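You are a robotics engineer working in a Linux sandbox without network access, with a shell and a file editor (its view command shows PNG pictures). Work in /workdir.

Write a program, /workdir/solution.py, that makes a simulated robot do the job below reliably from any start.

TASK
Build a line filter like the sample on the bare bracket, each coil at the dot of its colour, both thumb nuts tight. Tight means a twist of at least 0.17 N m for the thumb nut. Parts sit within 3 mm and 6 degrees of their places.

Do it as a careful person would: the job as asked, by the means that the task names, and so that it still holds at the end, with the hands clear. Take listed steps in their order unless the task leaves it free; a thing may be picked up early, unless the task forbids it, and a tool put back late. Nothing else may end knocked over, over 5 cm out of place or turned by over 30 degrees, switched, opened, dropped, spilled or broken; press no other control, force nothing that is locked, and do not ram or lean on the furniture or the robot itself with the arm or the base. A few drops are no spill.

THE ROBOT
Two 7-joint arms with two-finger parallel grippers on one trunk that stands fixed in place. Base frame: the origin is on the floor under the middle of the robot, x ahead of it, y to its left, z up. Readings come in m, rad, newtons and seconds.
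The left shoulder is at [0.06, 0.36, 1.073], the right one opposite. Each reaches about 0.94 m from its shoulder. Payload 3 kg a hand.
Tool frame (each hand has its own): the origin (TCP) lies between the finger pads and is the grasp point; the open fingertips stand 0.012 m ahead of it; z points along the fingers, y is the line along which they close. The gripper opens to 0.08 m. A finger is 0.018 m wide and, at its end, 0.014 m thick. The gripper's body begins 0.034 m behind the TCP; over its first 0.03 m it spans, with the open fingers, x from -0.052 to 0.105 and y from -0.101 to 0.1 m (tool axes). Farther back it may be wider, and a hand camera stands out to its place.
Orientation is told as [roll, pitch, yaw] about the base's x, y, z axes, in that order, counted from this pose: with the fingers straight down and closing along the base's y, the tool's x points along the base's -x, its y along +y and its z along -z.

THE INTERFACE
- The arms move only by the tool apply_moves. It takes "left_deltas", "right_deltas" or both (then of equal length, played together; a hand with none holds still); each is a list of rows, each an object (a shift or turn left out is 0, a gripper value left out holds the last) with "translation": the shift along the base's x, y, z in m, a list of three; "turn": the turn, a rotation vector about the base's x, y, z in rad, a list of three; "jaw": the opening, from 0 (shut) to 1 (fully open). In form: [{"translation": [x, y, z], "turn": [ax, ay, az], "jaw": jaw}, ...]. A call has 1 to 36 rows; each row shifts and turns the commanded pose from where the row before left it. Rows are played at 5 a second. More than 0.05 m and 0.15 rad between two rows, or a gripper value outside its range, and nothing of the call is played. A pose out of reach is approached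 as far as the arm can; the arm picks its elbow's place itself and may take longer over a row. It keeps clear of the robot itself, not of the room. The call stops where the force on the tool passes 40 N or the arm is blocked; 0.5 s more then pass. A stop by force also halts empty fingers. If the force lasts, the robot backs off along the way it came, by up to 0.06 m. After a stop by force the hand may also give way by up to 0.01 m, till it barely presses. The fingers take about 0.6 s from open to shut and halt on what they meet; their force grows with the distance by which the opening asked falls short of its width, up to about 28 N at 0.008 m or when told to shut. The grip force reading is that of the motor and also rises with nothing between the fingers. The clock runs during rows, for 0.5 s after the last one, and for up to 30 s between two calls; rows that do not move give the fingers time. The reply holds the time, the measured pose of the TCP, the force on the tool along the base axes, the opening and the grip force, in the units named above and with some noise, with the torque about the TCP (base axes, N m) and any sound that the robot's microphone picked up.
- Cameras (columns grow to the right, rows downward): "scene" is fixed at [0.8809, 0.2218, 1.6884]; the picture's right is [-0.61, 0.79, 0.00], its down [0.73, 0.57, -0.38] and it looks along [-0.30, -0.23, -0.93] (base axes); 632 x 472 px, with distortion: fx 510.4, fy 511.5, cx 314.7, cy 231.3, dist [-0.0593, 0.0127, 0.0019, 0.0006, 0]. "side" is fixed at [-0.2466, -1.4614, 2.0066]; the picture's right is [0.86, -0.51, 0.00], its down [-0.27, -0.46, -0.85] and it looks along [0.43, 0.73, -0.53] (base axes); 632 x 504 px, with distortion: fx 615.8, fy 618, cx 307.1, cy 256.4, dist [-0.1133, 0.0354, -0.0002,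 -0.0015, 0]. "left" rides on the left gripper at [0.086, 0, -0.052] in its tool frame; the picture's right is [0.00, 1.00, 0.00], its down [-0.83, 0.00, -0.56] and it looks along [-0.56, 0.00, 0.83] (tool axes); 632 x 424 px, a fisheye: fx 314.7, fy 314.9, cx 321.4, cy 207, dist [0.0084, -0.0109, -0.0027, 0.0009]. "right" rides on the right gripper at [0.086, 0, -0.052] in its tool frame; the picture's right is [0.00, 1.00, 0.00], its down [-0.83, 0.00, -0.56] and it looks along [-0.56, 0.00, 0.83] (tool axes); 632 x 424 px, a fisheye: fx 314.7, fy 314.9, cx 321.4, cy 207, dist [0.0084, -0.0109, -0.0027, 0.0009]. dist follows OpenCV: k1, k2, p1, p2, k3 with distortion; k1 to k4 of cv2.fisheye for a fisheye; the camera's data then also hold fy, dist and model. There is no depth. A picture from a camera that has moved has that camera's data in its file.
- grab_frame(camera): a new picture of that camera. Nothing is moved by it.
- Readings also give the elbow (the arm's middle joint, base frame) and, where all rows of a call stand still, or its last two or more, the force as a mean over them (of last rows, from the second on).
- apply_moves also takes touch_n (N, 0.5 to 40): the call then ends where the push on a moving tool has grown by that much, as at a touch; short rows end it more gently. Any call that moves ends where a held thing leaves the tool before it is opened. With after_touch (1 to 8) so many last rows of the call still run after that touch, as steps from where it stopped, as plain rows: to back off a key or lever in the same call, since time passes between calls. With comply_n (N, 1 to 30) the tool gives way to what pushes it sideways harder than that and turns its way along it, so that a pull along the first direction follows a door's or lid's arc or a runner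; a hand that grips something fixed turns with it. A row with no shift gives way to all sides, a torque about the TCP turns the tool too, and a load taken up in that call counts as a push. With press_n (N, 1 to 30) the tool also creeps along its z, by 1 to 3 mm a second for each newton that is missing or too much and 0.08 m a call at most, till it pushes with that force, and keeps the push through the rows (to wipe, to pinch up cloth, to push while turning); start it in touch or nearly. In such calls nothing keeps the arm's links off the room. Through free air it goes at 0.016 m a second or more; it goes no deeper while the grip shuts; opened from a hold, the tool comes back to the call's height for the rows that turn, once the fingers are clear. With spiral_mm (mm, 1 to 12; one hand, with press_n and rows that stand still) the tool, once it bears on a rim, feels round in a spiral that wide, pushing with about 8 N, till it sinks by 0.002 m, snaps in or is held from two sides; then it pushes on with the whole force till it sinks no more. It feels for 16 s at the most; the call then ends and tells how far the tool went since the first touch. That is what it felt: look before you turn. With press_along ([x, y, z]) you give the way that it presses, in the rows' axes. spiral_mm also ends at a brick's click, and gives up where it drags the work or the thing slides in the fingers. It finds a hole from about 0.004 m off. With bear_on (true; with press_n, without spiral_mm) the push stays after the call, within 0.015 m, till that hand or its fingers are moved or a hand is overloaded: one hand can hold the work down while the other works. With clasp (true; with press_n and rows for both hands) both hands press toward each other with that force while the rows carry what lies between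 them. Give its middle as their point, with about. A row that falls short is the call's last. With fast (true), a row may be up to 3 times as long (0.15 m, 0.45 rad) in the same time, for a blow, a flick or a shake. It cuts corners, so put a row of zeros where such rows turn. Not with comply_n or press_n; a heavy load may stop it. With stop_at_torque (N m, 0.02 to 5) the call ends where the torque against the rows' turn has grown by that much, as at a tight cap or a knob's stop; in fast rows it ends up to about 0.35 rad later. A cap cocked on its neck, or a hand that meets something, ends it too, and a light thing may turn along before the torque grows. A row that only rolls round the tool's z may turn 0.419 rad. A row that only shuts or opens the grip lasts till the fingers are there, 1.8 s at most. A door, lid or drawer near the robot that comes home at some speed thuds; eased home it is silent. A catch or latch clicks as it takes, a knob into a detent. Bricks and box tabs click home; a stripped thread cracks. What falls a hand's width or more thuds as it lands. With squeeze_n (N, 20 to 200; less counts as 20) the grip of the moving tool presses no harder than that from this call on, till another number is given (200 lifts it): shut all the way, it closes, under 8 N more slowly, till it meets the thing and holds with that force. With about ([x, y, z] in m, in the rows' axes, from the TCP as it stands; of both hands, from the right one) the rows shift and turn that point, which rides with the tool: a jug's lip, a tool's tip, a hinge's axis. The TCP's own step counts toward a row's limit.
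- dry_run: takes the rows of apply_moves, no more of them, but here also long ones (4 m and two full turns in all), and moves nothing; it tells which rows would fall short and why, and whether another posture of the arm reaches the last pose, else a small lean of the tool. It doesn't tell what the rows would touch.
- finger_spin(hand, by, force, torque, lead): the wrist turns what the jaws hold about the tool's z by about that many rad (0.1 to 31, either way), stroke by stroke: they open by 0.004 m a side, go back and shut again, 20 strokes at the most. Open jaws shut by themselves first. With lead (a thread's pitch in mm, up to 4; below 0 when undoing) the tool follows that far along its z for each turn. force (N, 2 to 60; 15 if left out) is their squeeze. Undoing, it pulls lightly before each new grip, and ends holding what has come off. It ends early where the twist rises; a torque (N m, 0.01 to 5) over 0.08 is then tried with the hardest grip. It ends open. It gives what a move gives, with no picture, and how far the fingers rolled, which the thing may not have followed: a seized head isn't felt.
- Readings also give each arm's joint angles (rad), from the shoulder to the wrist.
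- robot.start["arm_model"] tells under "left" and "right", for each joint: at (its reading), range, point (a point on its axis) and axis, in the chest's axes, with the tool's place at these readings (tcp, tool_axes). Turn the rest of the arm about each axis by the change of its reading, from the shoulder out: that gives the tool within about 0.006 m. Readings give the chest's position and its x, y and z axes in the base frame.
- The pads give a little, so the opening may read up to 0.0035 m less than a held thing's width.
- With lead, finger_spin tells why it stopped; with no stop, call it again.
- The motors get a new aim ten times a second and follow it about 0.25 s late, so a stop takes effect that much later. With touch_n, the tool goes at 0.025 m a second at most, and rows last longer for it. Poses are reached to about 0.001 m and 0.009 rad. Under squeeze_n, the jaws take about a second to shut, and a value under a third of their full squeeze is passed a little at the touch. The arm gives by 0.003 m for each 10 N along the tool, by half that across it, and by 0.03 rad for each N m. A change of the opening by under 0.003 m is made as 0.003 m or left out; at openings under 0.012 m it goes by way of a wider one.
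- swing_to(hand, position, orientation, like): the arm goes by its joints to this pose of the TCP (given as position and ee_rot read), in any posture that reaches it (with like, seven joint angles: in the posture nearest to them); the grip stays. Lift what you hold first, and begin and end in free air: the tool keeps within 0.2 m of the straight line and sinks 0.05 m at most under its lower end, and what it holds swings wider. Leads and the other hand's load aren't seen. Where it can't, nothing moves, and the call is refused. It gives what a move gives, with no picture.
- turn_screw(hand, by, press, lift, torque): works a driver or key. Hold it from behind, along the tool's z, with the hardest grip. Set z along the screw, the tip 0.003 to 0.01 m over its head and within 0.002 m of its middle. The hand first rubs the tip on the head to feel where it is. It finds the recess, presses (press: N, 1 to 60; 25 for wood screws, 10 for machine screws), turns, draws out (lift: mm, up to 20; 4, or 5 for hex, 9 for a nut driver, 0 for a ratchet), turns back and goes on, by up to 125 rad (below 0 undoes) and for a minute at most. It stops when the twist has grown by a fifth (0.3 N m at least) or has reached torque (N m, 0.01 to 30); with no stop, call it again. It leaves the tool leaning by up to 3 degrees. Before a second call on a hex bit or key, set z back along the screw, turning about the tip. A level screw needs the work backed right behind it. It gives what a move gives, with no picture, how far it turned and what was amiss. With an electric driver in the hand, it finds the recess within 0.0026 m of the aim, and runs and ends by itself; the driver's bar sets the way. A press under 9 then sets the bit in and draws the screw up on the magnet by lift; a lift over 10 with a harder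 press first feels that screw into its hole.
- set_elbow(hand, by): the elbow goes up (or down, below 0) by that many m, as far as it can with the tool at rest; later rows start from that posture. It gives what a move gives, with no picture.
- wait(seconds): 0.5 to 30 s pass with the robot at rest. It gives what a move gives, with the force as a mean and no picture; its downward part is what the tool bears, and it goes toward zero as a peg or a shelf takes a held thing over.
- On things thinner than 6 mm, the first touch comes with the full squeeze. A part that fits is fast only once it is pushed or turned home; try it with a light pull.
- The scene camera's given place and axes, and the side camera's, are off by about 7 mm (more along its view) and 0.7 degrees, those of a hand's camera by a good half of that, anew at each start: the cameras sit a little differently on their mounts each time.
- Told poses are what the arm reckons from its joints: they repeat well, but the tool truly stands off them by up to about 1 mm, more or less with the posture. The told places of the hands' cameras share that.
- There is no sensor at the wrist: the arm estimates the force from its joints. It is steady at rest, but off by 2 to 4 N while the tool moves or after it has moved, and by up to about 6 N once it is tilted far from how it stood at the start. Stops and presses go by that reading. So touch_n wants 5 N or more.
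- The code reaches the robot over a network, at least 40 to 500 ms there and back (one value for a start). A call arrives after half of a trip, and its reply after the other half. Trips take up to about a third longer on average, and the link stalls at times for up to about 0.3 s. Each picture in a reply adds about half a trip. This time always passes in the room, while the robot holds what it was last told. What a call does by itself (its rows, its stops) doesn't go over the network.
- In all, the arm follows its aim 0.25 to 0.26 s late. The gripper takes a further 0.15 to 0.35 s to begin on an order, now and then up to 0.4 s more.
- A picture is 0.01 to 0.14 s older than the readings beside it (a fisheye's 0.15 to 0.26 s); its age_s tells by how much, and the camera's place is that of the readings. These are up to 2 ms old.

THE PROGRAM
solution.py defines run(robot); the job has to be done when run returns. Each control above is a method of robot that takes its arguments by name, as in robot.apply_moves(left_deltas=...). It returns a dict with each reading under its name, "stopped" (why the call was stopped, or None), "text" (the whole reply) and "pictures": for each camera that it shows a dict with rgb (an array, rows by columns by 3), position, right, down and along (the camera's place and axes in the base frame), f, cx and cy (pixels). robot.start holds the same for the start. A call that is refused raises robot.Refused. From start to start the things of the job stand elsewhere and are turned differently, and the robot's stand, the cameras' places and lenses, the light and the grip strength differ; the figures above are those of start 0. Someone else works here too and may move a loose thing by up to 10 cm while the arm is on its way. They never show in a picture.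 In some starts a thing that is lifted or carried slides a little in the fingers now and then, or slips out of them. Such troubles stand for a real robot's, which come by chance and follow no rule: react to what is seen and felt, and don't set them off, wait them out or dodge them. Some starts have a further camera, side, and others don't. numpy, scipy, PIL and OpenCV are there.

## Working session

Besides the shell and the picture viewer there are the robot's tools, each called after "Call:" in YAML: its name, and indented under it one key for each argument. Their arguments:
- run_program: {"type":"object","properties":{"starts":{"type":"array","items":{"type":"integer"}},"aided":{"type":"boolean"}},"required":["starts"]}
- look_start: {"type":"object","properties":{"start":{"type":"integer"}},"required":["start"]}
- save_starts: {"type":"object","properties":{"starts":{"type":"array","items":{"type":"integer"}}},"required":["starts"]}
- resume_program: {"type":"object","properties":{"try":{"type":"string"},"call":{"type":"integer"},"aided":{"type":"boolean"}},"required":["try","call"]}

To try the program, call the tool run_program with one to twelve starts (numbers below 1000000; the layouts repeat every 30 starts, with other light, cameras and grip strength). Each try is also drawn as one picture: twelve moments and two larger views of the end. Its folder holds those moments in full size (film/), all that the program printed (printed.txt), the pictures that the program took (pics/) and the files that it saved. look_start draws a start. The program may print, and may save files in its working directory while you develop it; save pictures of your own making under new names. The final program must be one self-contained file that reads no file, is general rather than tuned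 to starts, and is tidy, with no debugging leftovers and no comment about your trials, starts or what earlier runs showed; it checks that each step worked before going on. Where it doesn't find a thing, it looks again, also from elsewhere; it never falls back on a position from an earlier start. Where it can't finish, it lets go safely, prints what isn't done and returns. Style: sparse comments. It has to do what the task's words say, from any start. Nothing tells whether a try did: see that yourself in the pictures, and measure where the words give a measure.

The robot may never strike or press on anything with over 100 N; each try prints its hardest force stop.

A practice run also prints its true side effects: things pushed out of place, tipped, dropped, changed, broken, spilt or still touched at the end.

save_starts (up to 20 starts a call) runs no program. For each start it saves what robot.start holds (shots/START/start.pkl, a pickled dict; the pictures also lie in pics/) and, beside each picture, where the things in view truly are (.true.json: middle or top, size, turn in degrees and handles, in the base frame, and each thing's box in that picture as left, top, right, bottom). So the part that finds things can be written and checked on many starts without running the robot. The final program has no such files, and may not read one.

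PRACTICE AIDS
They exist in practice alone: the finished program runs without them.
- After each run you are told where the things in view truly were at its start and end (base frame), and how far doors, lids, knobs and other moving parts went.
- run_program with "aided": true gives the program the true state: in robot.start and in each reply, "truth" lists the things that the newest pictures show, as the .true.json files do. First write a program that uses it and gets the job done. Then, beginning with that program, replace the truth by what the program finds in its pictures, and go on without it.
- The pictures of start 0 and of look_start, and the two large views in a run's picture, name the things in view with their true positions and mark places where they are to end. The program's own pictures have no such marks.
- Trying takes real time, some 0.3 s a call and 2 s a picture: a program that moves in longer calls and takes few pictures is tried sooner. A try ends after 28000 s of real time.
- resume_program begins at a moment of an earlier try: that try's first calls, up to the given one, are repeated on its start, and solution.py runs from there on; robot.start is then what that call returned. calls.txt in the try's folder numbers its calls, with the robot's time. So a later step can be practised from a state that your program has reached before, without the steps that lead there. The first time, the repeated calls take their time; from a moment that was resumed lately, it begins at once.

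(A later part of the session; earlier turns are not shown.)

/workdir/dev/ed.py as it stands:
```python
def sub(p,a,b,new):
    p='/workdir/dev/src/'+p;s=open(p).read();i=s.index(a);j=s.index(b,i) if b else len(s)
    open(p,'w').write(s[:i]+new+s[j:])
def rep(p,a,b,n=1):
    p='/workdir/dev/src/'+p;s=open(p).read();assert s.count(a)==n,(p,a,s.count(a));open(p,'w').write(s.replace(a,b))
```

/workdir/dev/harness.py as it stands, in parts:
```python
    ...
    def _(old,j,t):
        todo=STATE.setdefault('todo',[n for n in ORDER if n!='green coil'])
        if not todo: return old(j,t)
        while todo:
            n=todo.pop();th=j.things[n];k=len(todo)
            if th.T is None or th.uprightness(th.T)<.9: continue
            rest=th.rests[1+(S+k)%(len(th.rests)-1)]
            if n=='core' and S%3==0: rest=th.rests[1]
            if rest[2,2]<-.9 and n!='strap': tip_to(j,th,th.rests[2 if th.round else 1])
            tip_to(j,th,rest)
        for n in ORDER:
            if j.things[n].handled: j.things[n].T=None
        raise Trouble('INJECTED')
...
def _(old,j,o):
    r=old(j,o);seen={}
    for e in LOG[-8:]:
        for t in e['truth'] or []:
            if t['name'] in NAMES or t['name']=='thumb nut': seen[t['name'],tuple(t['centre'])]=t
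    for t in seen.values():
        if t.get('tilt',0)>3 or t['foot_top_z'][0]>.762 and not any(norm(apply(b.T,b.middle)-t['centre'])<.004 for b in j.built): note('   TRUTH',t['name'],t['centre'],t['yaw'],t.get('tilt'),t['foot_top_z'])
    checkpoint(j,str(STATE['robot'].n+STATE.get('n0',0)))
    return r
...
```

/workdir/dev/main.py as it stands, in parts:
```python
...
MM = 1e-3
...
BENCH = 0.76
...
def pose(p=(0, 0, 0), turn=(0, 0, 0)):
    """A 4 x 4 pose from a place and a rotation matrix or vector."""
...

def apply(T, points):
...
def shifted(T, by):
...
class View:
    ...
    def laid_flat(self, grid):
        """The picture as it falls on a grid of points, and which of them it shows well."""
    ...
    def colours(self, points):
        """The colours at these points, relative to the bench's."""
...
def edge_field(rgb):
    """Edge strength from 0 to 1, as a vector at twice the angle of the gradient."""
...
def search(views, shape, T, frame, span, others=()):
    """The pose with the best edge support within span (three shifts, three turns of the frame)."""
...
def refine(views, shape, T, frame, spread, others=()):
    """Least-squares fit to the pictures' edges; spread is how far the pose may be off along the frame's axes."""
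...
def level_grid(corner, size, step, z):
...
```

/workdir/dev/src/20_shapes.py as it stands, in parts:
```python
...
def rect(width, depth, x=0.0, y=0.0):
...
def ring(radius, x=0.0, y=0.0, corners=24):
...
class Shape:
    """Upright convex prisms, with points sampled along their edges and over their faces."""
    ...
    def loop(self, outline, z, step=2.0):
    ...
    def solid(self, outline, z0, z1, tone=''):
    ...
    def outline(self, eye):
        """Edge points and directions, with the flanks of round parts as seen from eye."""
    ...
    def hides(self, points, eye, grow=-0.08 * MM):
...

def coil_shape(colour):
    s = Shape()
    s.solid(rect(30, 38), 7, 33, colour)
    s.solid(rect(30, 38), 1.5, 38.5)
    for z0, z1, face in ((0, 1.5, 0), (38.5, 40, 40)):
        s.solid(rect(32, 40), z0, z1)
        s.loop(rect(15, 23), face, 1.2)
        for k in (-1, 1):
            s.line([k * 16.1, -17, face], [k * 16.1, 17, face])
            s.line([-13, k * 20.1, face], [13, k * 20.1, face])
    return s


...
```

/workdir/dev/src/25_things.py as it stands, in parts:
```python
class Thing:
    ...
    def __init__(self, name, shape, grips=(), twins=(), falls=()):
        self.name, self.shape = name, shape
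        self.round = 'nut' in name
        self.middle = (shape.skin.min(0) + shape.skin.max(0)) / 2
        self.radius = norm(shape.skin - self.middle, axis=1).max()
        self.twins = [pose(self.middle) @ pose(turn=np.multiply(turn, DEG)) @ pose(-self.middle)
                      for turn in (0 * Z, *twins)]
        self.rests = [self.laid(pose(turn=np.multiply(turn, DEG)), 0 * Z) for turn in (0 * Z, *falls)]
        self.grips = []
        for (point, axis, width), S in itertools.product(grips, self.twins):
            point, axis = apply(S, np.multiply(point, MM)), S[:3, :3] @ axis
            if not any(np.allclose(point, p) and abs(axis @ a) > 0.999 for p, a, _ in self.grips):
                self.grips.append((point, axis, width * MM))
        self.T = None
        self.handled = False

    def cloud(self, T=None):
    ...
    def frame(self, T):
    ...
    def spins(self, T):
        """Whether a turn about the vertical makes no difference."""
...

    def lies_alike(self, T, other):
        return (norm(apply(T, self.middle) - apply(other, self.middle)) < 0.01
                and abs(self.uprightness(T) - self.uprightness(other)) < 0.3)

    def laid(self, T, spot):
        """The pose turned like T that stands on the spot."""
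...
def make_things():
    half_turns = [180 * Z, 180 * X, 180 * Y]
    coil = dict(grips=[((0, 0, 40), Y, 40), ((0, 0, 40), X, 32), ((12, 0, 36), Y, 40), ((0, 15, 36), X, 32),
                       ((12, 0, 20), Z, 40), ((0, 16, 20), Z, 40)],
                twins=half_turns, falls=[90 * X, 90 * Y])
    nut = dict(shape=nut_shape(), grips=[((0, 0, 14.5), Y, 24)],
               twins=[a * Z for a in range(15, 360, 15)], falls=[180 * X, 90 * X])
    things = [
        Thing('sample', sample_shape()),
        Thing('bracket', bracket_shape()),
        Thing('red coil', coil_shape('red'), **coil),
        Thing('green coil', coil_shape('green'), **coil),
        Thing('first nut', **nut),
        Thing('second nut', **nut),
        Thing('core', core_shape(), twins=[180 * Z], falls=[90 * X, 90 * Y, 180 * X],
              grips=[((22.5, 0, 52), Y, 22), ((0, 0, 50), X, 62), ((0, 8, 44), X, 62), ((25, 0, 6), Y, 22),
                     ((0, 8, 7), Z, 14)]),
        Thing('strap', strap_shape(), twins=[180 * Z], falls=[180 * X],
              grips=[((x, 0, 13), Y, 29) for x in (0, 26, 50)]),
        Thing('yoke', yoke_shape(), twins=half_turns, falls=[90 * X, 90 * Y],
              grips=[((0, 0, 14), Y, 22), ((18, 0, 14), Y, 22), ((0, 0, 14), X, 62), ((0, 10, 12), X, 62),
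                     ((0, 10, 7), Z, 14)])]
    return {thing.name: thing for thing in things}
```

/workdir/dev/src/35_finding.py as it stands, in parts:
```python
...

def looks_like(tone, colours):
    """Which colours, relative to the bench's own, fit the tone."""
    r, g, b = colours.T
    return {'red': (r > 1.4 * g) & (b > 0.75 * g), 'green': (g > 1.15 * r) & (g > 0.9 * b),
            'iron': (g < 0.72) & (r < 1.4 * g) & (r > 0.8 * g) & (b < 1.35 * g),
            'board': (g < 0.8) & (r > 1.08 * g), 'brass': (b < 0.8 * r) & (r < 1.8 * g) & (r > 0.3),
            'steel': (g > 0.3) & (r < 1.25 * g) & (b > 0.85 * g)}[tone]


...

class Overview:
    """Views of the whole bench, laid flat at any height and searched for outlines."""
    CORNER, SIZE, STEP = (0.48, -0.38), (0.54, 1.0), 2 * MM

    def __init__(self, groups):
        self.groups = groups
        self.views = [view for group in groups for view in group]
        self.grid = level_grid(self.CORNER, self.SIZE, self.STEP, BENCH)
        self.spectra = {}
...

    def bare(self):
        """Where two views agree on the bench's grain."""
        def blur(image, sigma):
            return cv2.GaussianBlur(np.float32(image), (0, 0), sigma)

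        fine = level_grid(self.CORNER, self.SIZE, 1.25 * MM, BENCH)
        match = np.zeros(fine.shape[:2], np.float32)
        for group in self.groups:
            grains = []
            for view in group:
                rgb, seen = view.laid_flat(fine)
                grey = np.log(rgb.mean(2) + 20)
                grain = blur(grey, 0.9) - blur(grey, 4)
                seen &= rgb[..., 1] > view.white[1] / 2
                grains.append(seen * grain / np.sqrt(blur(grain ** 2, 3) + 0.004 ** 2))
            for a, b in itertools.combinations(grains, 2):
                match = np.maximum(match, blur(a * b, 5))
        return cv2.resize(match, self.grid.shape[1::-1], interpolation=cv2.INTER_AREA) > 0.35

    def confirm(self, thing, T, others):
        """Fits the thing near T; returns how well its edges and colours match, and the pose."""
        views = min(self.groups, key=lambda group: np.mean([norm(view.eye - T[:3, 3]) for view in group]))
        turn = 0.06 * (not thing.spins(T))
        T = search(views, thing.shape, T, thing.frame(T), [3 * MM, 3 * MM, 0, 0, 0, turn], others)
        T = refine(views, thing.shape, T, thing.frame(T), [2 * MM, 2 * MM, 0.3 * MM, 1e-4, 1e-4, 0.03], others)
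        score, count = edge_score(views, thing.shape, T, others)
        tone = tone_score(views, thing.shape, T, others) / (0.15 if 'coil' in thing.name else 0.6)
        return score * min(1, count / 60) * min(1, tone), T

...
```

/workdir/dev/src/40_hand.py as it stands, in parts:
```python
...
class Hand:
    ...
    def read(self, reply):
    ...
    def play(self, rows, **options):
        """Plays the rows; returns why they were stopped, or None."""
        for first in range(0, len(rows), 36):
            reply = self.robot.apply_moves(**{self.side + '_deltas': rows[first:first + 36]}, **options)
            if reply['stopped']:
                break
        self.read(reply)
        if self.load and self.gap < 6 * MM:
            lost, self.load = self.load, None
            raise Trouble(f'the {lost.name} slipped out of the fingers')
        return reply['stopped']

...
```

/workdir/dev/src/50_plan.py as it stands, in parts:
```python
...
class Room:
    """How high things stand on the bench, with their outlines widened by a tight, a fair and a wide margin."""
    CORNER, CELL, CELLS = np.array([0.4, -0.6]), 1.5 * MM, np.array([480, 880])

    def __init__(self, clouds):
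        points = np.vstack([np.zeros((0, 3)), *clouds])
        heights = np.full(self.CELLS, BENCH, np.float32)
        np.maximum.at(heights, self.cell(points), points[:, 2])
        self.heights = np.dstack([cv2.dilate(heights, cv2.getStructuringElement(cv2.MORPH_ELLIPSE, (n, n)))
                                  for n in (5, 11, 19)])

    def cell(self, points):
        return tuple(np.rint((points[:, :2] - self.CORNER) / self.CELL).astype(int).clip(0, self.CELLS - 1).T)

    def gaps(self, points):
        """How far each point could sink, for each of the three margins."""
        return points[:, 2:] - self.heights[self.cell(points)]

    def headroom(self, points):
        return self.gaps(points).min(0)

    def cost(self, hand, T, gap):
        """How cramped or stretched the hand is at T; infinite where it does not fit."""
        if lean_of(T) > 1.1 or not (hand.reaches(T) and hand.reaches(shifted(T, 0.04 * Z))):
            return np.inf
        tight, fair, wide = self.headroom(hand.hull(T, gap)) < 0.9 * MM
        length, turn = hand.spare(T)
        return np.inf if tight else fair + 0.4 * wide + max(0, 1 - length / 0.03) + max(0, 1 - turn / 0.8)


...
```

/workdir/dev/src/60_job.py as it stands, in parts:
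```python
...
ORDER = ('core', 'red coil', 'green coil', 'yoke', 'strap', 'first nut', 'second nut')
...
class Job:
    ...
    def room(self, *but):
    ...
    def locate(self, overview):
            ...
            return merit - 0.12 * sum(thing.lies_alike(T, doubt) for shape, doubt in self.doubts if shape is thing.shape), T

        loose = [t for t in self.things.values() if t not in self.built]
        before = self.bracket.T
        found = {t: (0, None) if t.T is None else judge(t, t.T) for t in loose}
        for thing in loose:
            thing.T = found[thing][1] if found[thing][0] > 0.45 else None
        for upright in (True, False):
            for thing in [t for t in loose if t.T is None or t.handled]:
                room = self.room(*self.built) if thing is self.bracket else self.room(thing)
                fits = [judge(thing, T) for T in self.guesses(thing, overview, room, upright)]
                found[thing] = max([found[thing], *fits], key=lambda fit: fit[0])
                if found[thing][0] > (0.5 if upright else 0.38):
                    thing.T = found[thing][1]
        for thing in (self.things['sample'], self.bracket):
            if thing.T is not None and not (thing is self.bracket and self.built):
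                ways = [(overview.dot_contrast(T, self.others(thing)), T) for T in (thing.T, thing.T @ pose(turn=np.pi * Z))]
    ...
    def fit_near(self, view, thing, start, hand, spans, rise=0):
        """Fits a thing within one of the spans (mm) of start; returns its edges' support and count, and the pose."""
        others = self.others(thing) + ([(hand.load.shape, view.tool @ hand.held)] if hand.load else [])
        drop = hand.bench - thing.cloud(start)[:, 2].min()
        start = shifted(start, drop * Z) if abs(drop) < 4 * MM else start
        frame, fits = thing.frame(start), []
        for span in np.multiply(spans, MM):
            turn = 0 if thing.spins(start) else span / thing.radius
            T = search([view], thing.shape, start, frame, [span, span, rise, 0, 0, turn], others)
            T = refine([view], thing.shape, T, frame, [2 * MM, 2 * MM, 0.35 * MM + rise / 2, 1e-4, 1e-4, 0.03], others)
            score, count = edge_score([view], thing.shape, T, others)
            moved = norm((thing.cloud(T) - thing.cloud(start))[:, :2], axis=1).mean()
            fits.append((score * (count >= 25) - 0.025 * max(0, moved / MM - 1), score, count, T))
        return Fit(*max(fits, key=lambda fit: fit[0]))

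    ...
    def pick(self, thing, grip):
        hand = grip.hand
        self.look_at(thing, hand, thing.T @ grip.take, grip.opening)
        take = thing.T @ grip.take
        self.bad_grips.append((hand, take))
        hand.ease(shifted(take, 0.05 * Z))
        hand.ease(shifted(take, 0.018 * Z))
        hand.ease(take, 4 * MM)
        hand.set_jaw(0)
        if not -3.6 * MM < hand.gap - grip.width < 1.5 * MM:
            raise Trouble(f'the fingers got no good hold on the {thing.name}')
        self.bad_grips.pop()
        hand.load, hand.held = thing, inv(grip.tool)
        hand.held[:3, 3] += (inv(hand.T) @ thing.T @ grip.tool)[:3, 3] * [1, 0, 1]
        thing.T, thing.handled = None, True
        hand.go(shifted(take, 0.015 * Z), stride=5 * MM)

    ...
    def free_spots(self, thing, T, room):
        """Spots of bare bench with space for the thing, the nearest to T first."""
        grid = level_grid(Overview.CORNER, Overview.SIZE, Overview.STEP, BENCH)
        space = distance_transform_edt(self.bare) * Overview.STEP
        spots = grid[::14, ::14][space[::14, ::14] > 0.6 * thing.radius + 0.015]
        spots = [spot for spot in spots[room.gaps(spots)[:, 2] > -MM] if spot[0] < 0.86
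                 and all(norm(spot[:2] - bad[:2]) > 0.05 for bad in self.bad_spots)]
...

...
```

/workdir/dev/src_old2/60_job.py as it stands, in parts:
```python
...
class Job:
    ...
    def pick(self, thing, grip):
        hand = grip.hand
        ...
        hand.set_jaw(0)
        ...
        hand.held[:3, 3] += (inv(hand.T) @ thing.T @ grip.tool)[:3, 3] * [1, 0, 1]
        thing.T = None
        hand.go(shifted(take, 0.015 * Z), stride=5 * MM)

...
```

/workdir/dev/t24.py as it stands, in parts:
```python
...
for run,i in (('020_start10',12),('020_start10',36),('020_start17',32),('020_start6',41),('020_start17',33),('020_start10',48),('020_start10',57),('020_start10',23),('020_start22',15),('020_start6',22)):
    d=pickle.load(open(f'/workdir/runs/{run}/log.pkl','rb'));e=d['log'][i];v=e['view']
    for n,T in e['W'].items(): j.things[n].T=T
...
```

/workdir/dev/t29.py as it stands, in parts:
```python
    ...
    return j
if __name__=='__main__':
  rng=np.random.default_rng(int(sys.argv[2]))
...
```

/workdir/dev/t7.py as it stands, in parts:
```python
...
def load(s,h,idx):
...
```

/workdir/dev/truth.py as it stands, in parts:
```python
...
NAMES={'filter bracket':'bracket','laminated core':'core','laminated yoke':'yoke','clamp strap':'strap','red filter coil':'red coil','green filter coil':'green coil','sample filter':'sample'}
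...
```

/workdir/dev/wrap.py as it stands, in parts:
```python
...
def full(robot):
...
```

View /workdir/dev/v.png

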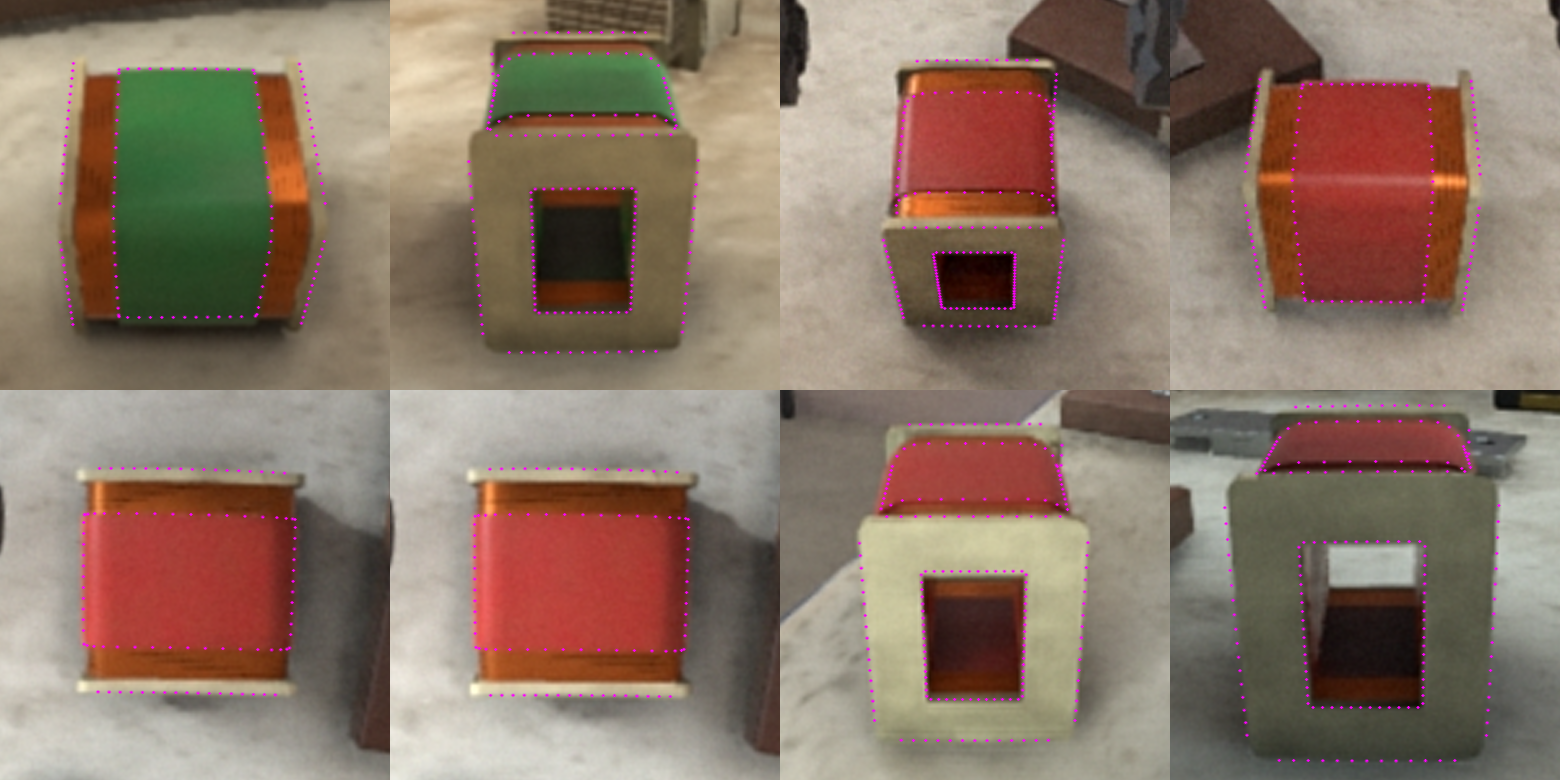

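```bash
cd /workdir/dev; export OMP_NUM_THREADS=1; python3 - <<'E'
from ed import *
sub('20_shapes.py','def coil_shape','    for z0, z1, face','''def coil_shape(colour):
    s = Shape()
    bends = rect(20.4, 28.4)
    tape = np.vstack([bend + np.roll(ring(5, corners=12), -6 - 3 * k, 0)[:4] for k, bend in enumerate(bends)])
    s.solid(tape, 7.8, 32.2, colour)
    s.solid(0.97 * tape, 1.5, 38.5)
    s.rounds += [np.array([5, *bend, 7.8, 32.2]) * MM for bend in bends]
    s.loop(tape, 7.8, 3)
    s.loop(tape, 32.2, 3)
''')
sub('35_finding.py','class Overview','    def bare(','''def edge_layer(views, corner, size, z):
    """The mean edge field, as complex numbers, of the views laid flat at height z."""
    fine = level_grid(np.subtract(corner, CELL / 4), size, CELL / 2, z)
    total, weight = 0, 0.5
    for view in views:
        rgb, seen = view.laid_flat(fine)
        total = total + edge_field(rgb) * seen[..., None]
        weight = weight + seen
    field = cv2.GaussianBlur(np.float32(total / weight[..., None]), (0, 0), 1)
    field = cv2.resize(field, None, fx=0.5, fy=0.5, interpolation=cv2.INTER_AREA)
    return field[..., 0] + 1j * field[..., 1]


def tone_layer(views, tone, grid):
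    """The share of the views that show the tone at each point of a grid."""
    flat = [view.laid_flat(grid) for view in views]
    fits = [looks_like(tone, rgb / view.white) & seen for view, (rgb, seen) in zip(views, flat)]
    return np.float32(np.sum(fits, 0) / (np.sum([seen for _, seen in flat], 0) + 0.1))


def from_above(shape, T, steepest):
    """The edges seen from above, where they lie and, as complex numbers, how they face."""
    eye = apply(inv(T), [0.1, 0.1, 50])
    edges = shape.outline(eye)
    points, along = apply(T, edges[:, :3]), edges[:, 3:] @ T[:3, :3].T
    seen = ~shape.hides(apply(inv(T), points + 0.8 * MM * Z), eye, 0.5 * MM) & (abs(along[:, 2]) < steepest)
    return points[seen], (along[seen, 0] - 1j * along[seen, 1]) ** 2


def thinned(points, count):
    return points[np.linspace(0, len(points) - 1, min(count, len(points))).astype(int)]


class Overview:
    """Views of the whole bench, laid flat at any height and searched for outlines."""
    CORNER, SIZE = (0.48, -0.38), (0.54, 1.0)

    def __init__(self, groups):
        self.groups = groups
        self.views = [view for group in groups for view in group]
        self.grid = level_grid(self.CORNER, self.SIZE, CELL, BENCH)
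        self.spectra = {}

    def spectrum(self, level):
        if level not in self.spectra:
            self.spectra[level] = fft2(edge_layer(self.views, self.CORNER, self.SIZE, BENCH + level * LEVEL))
        return self.spectra[level]

    def candidates(self, shape, rest, period, count):
        """Poses of the shape, lying on the bench as in rest, at which its upper edges match best."""
        points, facing = from_above(shape, rest, 0.1)
        levels = np.rint(points[:, 2] / LEVEL)
        best, best_yaw = np.zeros((2, *self.grid.shape[:2]))
        for yaw in np.arange(0, period, 1.4 * CELL / norm(points[:, :2], axis=1).max()):
            cells = np.rint(apply(pose(turn=yaw * Z), points)[:, :2] / CELL).astype(int)
            total = 0
            for level in set(levels):
                here, stamp = levels == level, np.zeros(best.shape, np.complex64)
                np.add.at(stamp, tuple(cells[here].T), facing[here] * np.exp(-2j * yaw))
                total = total + self.spectrum(level) * fft2(stamp).conj()
            score = ifft2(total).real
            best_yaw[score > best] = yaw
            best = np.maximum(best, score)
        peaks = np.argwhere((best == maximum_filter(best, 11)) & (best > 0))
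        peaks = peaks[np.argsort(-best[tuple(peaks.T)])[:count]]
        return [pose(self.grid[i, j], best_yaw[i, j] * Z) @ rest for i, j in peaks]

    def strewn(self, thing, room, count):
        """Poses at any tilt near where the thing was last, resting on what stands there, that match best."""
        shape, corner, size = thing.shape, thing.last[:2] - 0.2, (0.4, 0.4)
        grid = level_grid(corner, size, CELL, BENCH)
        lifts = np.arange(60) * LEVEL
        edges = np.array([edge_layer(self.views, corner, size, BENCH + z) for z in lifts])
        tones = np.array([tone_layer(self.views, max(shape.tones), grid + z * Z) for z in lifts])
        floor = np.float32(-room.gaps(grid.reshape(-1, 3))[:, 0]).reshape(grid.shape[:2])
        floor = cv2.erode(floor, np.ones((4, 4))).clip(0, 0.105)
        columns = (norm(grid[..., :2] - thing.last[:2], axis=2) < 0.13) & (tones[:35].max(0) > 0.5)
        columns = np.flatnonzero(cv2.dilate(np.uint8(columns), np.ones((3, 3))))
        strides, found = np.array([len(grid), 1, floor.size]), []
        for rest in thing.tilts() if len(columns) else ():
            points, facing = (thinned(part, 60) for part in from_above(shape, rest, 0.75))
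            skin, eye = thing.cloud(rest), apply(inv(rest), 50 * Z)
            under = thinned(skin[~shape.hides(shape.skin, apply(inv(rest), -50 * Z))], 50)
            faces = thinned(skin[~shape.hides(shape.skin, eye) & (shape.tones != '')], 12)
            for yaw in np.arange(0, 2 * np.pi, 2.6 * CELL / norm(points[:, :2], axis=1).max()):
                P = pose(turn=yaw * Z)
                at_under, at_faces, at_points = (np.rint(apply(P, p) / [CELL, CELL, LEVEL]).astype(int) * strides
                                                 for p in (under, faces, points))
                lift = (floor.take(columns + at_under[:, :2].sum(1)[:, None]) - np.float32(under[:, 2:])).max(0).clip(0)
                cells = columns + np.rint(lift / LEVEL).astype(int) * floor.size
                tone = tones.take(cells + at_faces.sum(1)[:, None]).sum(0) / 12
                fit = np.argsort(-tone)[:600]
                score = (np.complex64(facing * np.exp(-2j * yaw)).conj() @ edges.take(cells[fit] + at_points.sum(1)[:, None])).real
                score *= np.minimum(1, tone[fit] / 0.6) / len(points)
                k = fit[score.argmax()]
                found.append((score.max(), shifted(P @ rest, grid.reshape(-1, 3)[columns[k]] + lift[k] * Z)))
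        return [T for _, T in sorted(found, key=lambda item: -item[0])[:count]]

''')
rep('35_finding.py','''def looks_like(tone, colours):''','''CELL, LEVEL = 2 * MM, 3 * MM


def looks_like(tone, colours):''')
rep('35_finding.py','r, g, b = colours.T\n','r, g, b = np.moveaxis(colours, -1, 0)\n')
sub('35_finding.py','    def confirm(','        score, count = edge','''    def confirm(self, thing, T, others, tilted=False):
        """Fits the thing near T; returns how well its edges and colours match, and the pose."""
        views = min(self.groups, key=lambda group: np.mean([norm(view.eye - T[:3, 3]) for view in group]))
        turn = 0.06 * (not thing.spins(T))
        T = search(views, thing.shape, T, thing.frame(T), [3 * MM, 3 * MM, 0, 0, 0, turn], others)
        for spread in [[3 * MM] * 3 + [0.15] * 3] * 2 if tilted else [[2 * MM, 2 * MM, 0.3 * MM, 1e-4, 1e-4, 0.03]]:
            T = refine(views, thing.shape, T, thing.frame(T), spread, others)
''')
rep('25_things.py','    def lies_alike(','''    def tilts(self):
        """Poses at all tilts in which the thing may come to lie, a few mm apart."""
        corners = np.array(list(itertools.product((-1, 1), repeat=3))) * np.ptp(self.shape.skin, axis=0) / 2
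        poses, heights = [], np.full((1, 8), np.inf)
        for T in self.rests + [pose(turn=R) for R in Rotation.random(3000, 0).as_matrix()]:
            if (corners @ T[2, :3]).max() < 0.045 and abs(heights - corners @ T[2, :3]).max(1).min() > 4 * MM:
                poses.append(self.laid(T, 0 * Z))
                heights = np.vstack([heights, *[corners @ (T @ S)[2, :3] for S in self.twins]])
        return poses

    def lies_alike(''')
rep('25_things.py','''        self.T = None
        self.handled = False
''','''        self.T = self.last = None
''')
import re
for p in ('60_job.py',):
    s=open('src/'+p).read().replace('Overview.STEP','CELL');open('src/'+p,'w').write(s)
rep('60_job.py','thing.T, thing.handled = None, True','thing.T = None')
rep('60_job.py','t.T is None or t.handled','t.T is None or t.last is not None')
rep('40_hand.py','''        if self.load and self.gap < 6 * MM:
''','''        if self.load:
            self.load.last = self.T[:3, 3]
        if self.load and (self.gap < 6 * MM or 'left the tool' in (reply['stopped'] or '')):
''')
rep('50_plan.py','''    CORNER, CELL, CELLS = np.array([0.4, -0.6]), 1.5 * MM, np.array([480, 880])''','''    CORNER, STEP, CELLS = np.array([0.4, -0.6]), 1.5 * MM, np.array([480, 880])''')
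rep('50_plan.py','self.CELL)','self.STEP)')
E
sed -i 's/t.T,t.handled=o.T,getattr(o,.handled.,True)/t.T,t.last=o.T,getattr(o,"last",None)/' wrap.py; sed -i 's/if j.things\[n\].handled:/if j.things[n].last is not None:/' harness.py; sed -i 's/Overview.STEP/CELL/' t29.py
sh build.sh; cat > cases.py <<'E'
"""collect odd-pose cases: (tag, groups, W, name, truth)"""
from truth import *
import re,os
def collect(run):
    log=pickle.load(open(f'/workdir/runs/{run}/log.pkl','rb'))['log'];out=[];seen=set();i=0
    while i+8<=len(log):
        if not all(e['tag']=='survey ' for e in log[i:i+8]): i+=1;continue
        E=log[i:i+8];i+=8;W=E[0]['W'];tr={(t['name'],tuple(t['centre'])):t for e in E for t in e['truth'] or []}
        for key,t in tr.items():
            n=NAMES.get(t['name'],'nut' if t['name']=='thumb nut' else None)
            if n in(None,'bracket','sample') or key in seen or t['centre'][2]<.7: continue
            seen.add(key)
            if n=='nut':
                if any(W[m] is not None and norm(apply(W[m],[0,0,.0065])-t['centre'])<.003 and t.get('tilt',0)==0 for m in ORDER[-2:]): continue
                n='first nut' if W['first nut'] is None or W['second nut'] is not None else 'second nut'
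            if W['bracket'] is None or (W[n] is not None and W[n][2,3]>.77 and norm(W[n][:2,3]-W['bracket'][:2,3])<.06 and t.get('tilt',0)%180<3): continue
            if t.get('tilt',0)%180>2 or t['foot_top_z'][0]>.762 or (t.get('tilt',0)==180 and n not in('yoke','red coil','green coil')):
                for e in E: e['view'].fields={}
                out.append((f'{run}_{i}',[[e['view'] for e in E[:4]],[e['view'] for e in E[4:]]],W,n,t))
    return out
if __name__=='__main__':
    os.makedirs('cases',exist_ok=True)
    for d in sys.argv[1:]:
        for f in sorted(glob.glob(f'/workdir/runs/{d}*/log.pkl')):
            for c in collect(f.split('/')[-2]):
                t=c[4];odd=t.get('tilt',0)%90>2 and t.get('tilt',0)%90<88 or t['foot_top_z'][0]>.762
                name=f"{'odd' if odd else 'flat'}_{c[0].replace('start','')}_{c[3].replace(' ','')}"
                pickle.dump(c,open(f'cases/{name}.pkl','wb'));print(name,t['centre'],t.get('tilt'),t['foot_top_z'])
E
python3 cases.py 024_start12 024_start7 026 | cut -c1-110
```

```text
flat_024_12_42_firstnut [0.687, -0.12, 0.766] 180 [0.76, 0.773]
odd_024_12_68_firstnut [0.709, 0.161, 0.861] 145 [0.848, 0.875]
flat_024_7_36_yoke [0.681, -0.12, 0.771] 90 [0.76, 0.782]
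odd_026_3016_19_core [0.72, 0.238, 0.79] 4 [0.76, 0.821]
flat_026_3016_19_strap [0.79, 0.236, 0.764] 180 [0.76, 0.769]
flat_026_3016_19_redcoil [0.621, -0.156, 0.776] 90 [0.76, 0.792]
flat_026_3018_26_core [0.647, 0.293, 0.771] 90 [0.76, 0.782]
flat_026_3018_44_core [0.673, 0.237, 0.771] 90 [0.76, 0.782]
flat_026_3019_26_core [0.648, 0.29, 0.791] 90 [0.76, 0.822]
flat_026_3019_35_core [0.621, 0.367, 0.771] 90 [0.76, 0.782]
flat_026_3020_19_core [0.647, 0.264, 0.771] 90 [0.76, 0.782]
flat_026_3020_19_yoke [0.648, -0.21, 0.771] 90 [0.76, 0.782]
flat_026_3020_19_redcoil [0.704, -0.043, 0.776] 90 [0.76, 0.792]
flat_026_3020_68_redcoil [0.705, -0.041, 0.776] 90 [0.76, 0.792]
flat_026_3020_77_redcoil [0.706, -0.037, 0.776] 90 [0.76, 0.792]
flat_026_3021_18_core [0.76, 0.037, 0.771] 90 [0.76, 0.782]
flat_026_3021_18_redcoil [0.622, -0.154, 0.78] 90 [0.76, 0.8]
flat_026_3021_27_core [0.761, 0.04, 0.771] 90 [0.76, 0.782]
odd_026_3021_68_strap [0.739, 0.146, 0.767] 5 [0.758, 0.777]
flat_026_3023_27_core [0.704, 0.291, 0.771] 90 [0.76, 0.782]
flat_026_3023_27_redcoil [0.704, 0.012, 0.78] 90 [0.76, 0.8]
flat_026_3023_73_firstnut [0.676, -0.015, 0.766] 180 [0.76, 0.773]
flat_026_4044_17_core [0.765, 0.088, 0.771] 90 [0.76, 0.782]
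flat_026_4044_42_greencoil [0.769, 0.087, 0.776] 90 [0.76, 0.792]
flat_026_4045_21_redcoil [0.811, 0.047, 0.78] 90 [0.76, 0.8]
flat_026_4045_34_redcoil [0.671, -0.016, 0.78] 90 [0.76, 0.8]
odd_026_4045_47_greencoil [0.738, 0.164, 0.799] 9 [0.775, 0.823]
odd_026_4047_51_firstnut [0.64, 0.078, 0.78] 0 [0.774, 0.787]
odd_026_4049_32_firstnut [0.604, 0.035, 0.856] 0 [0.849, 0.862]
```

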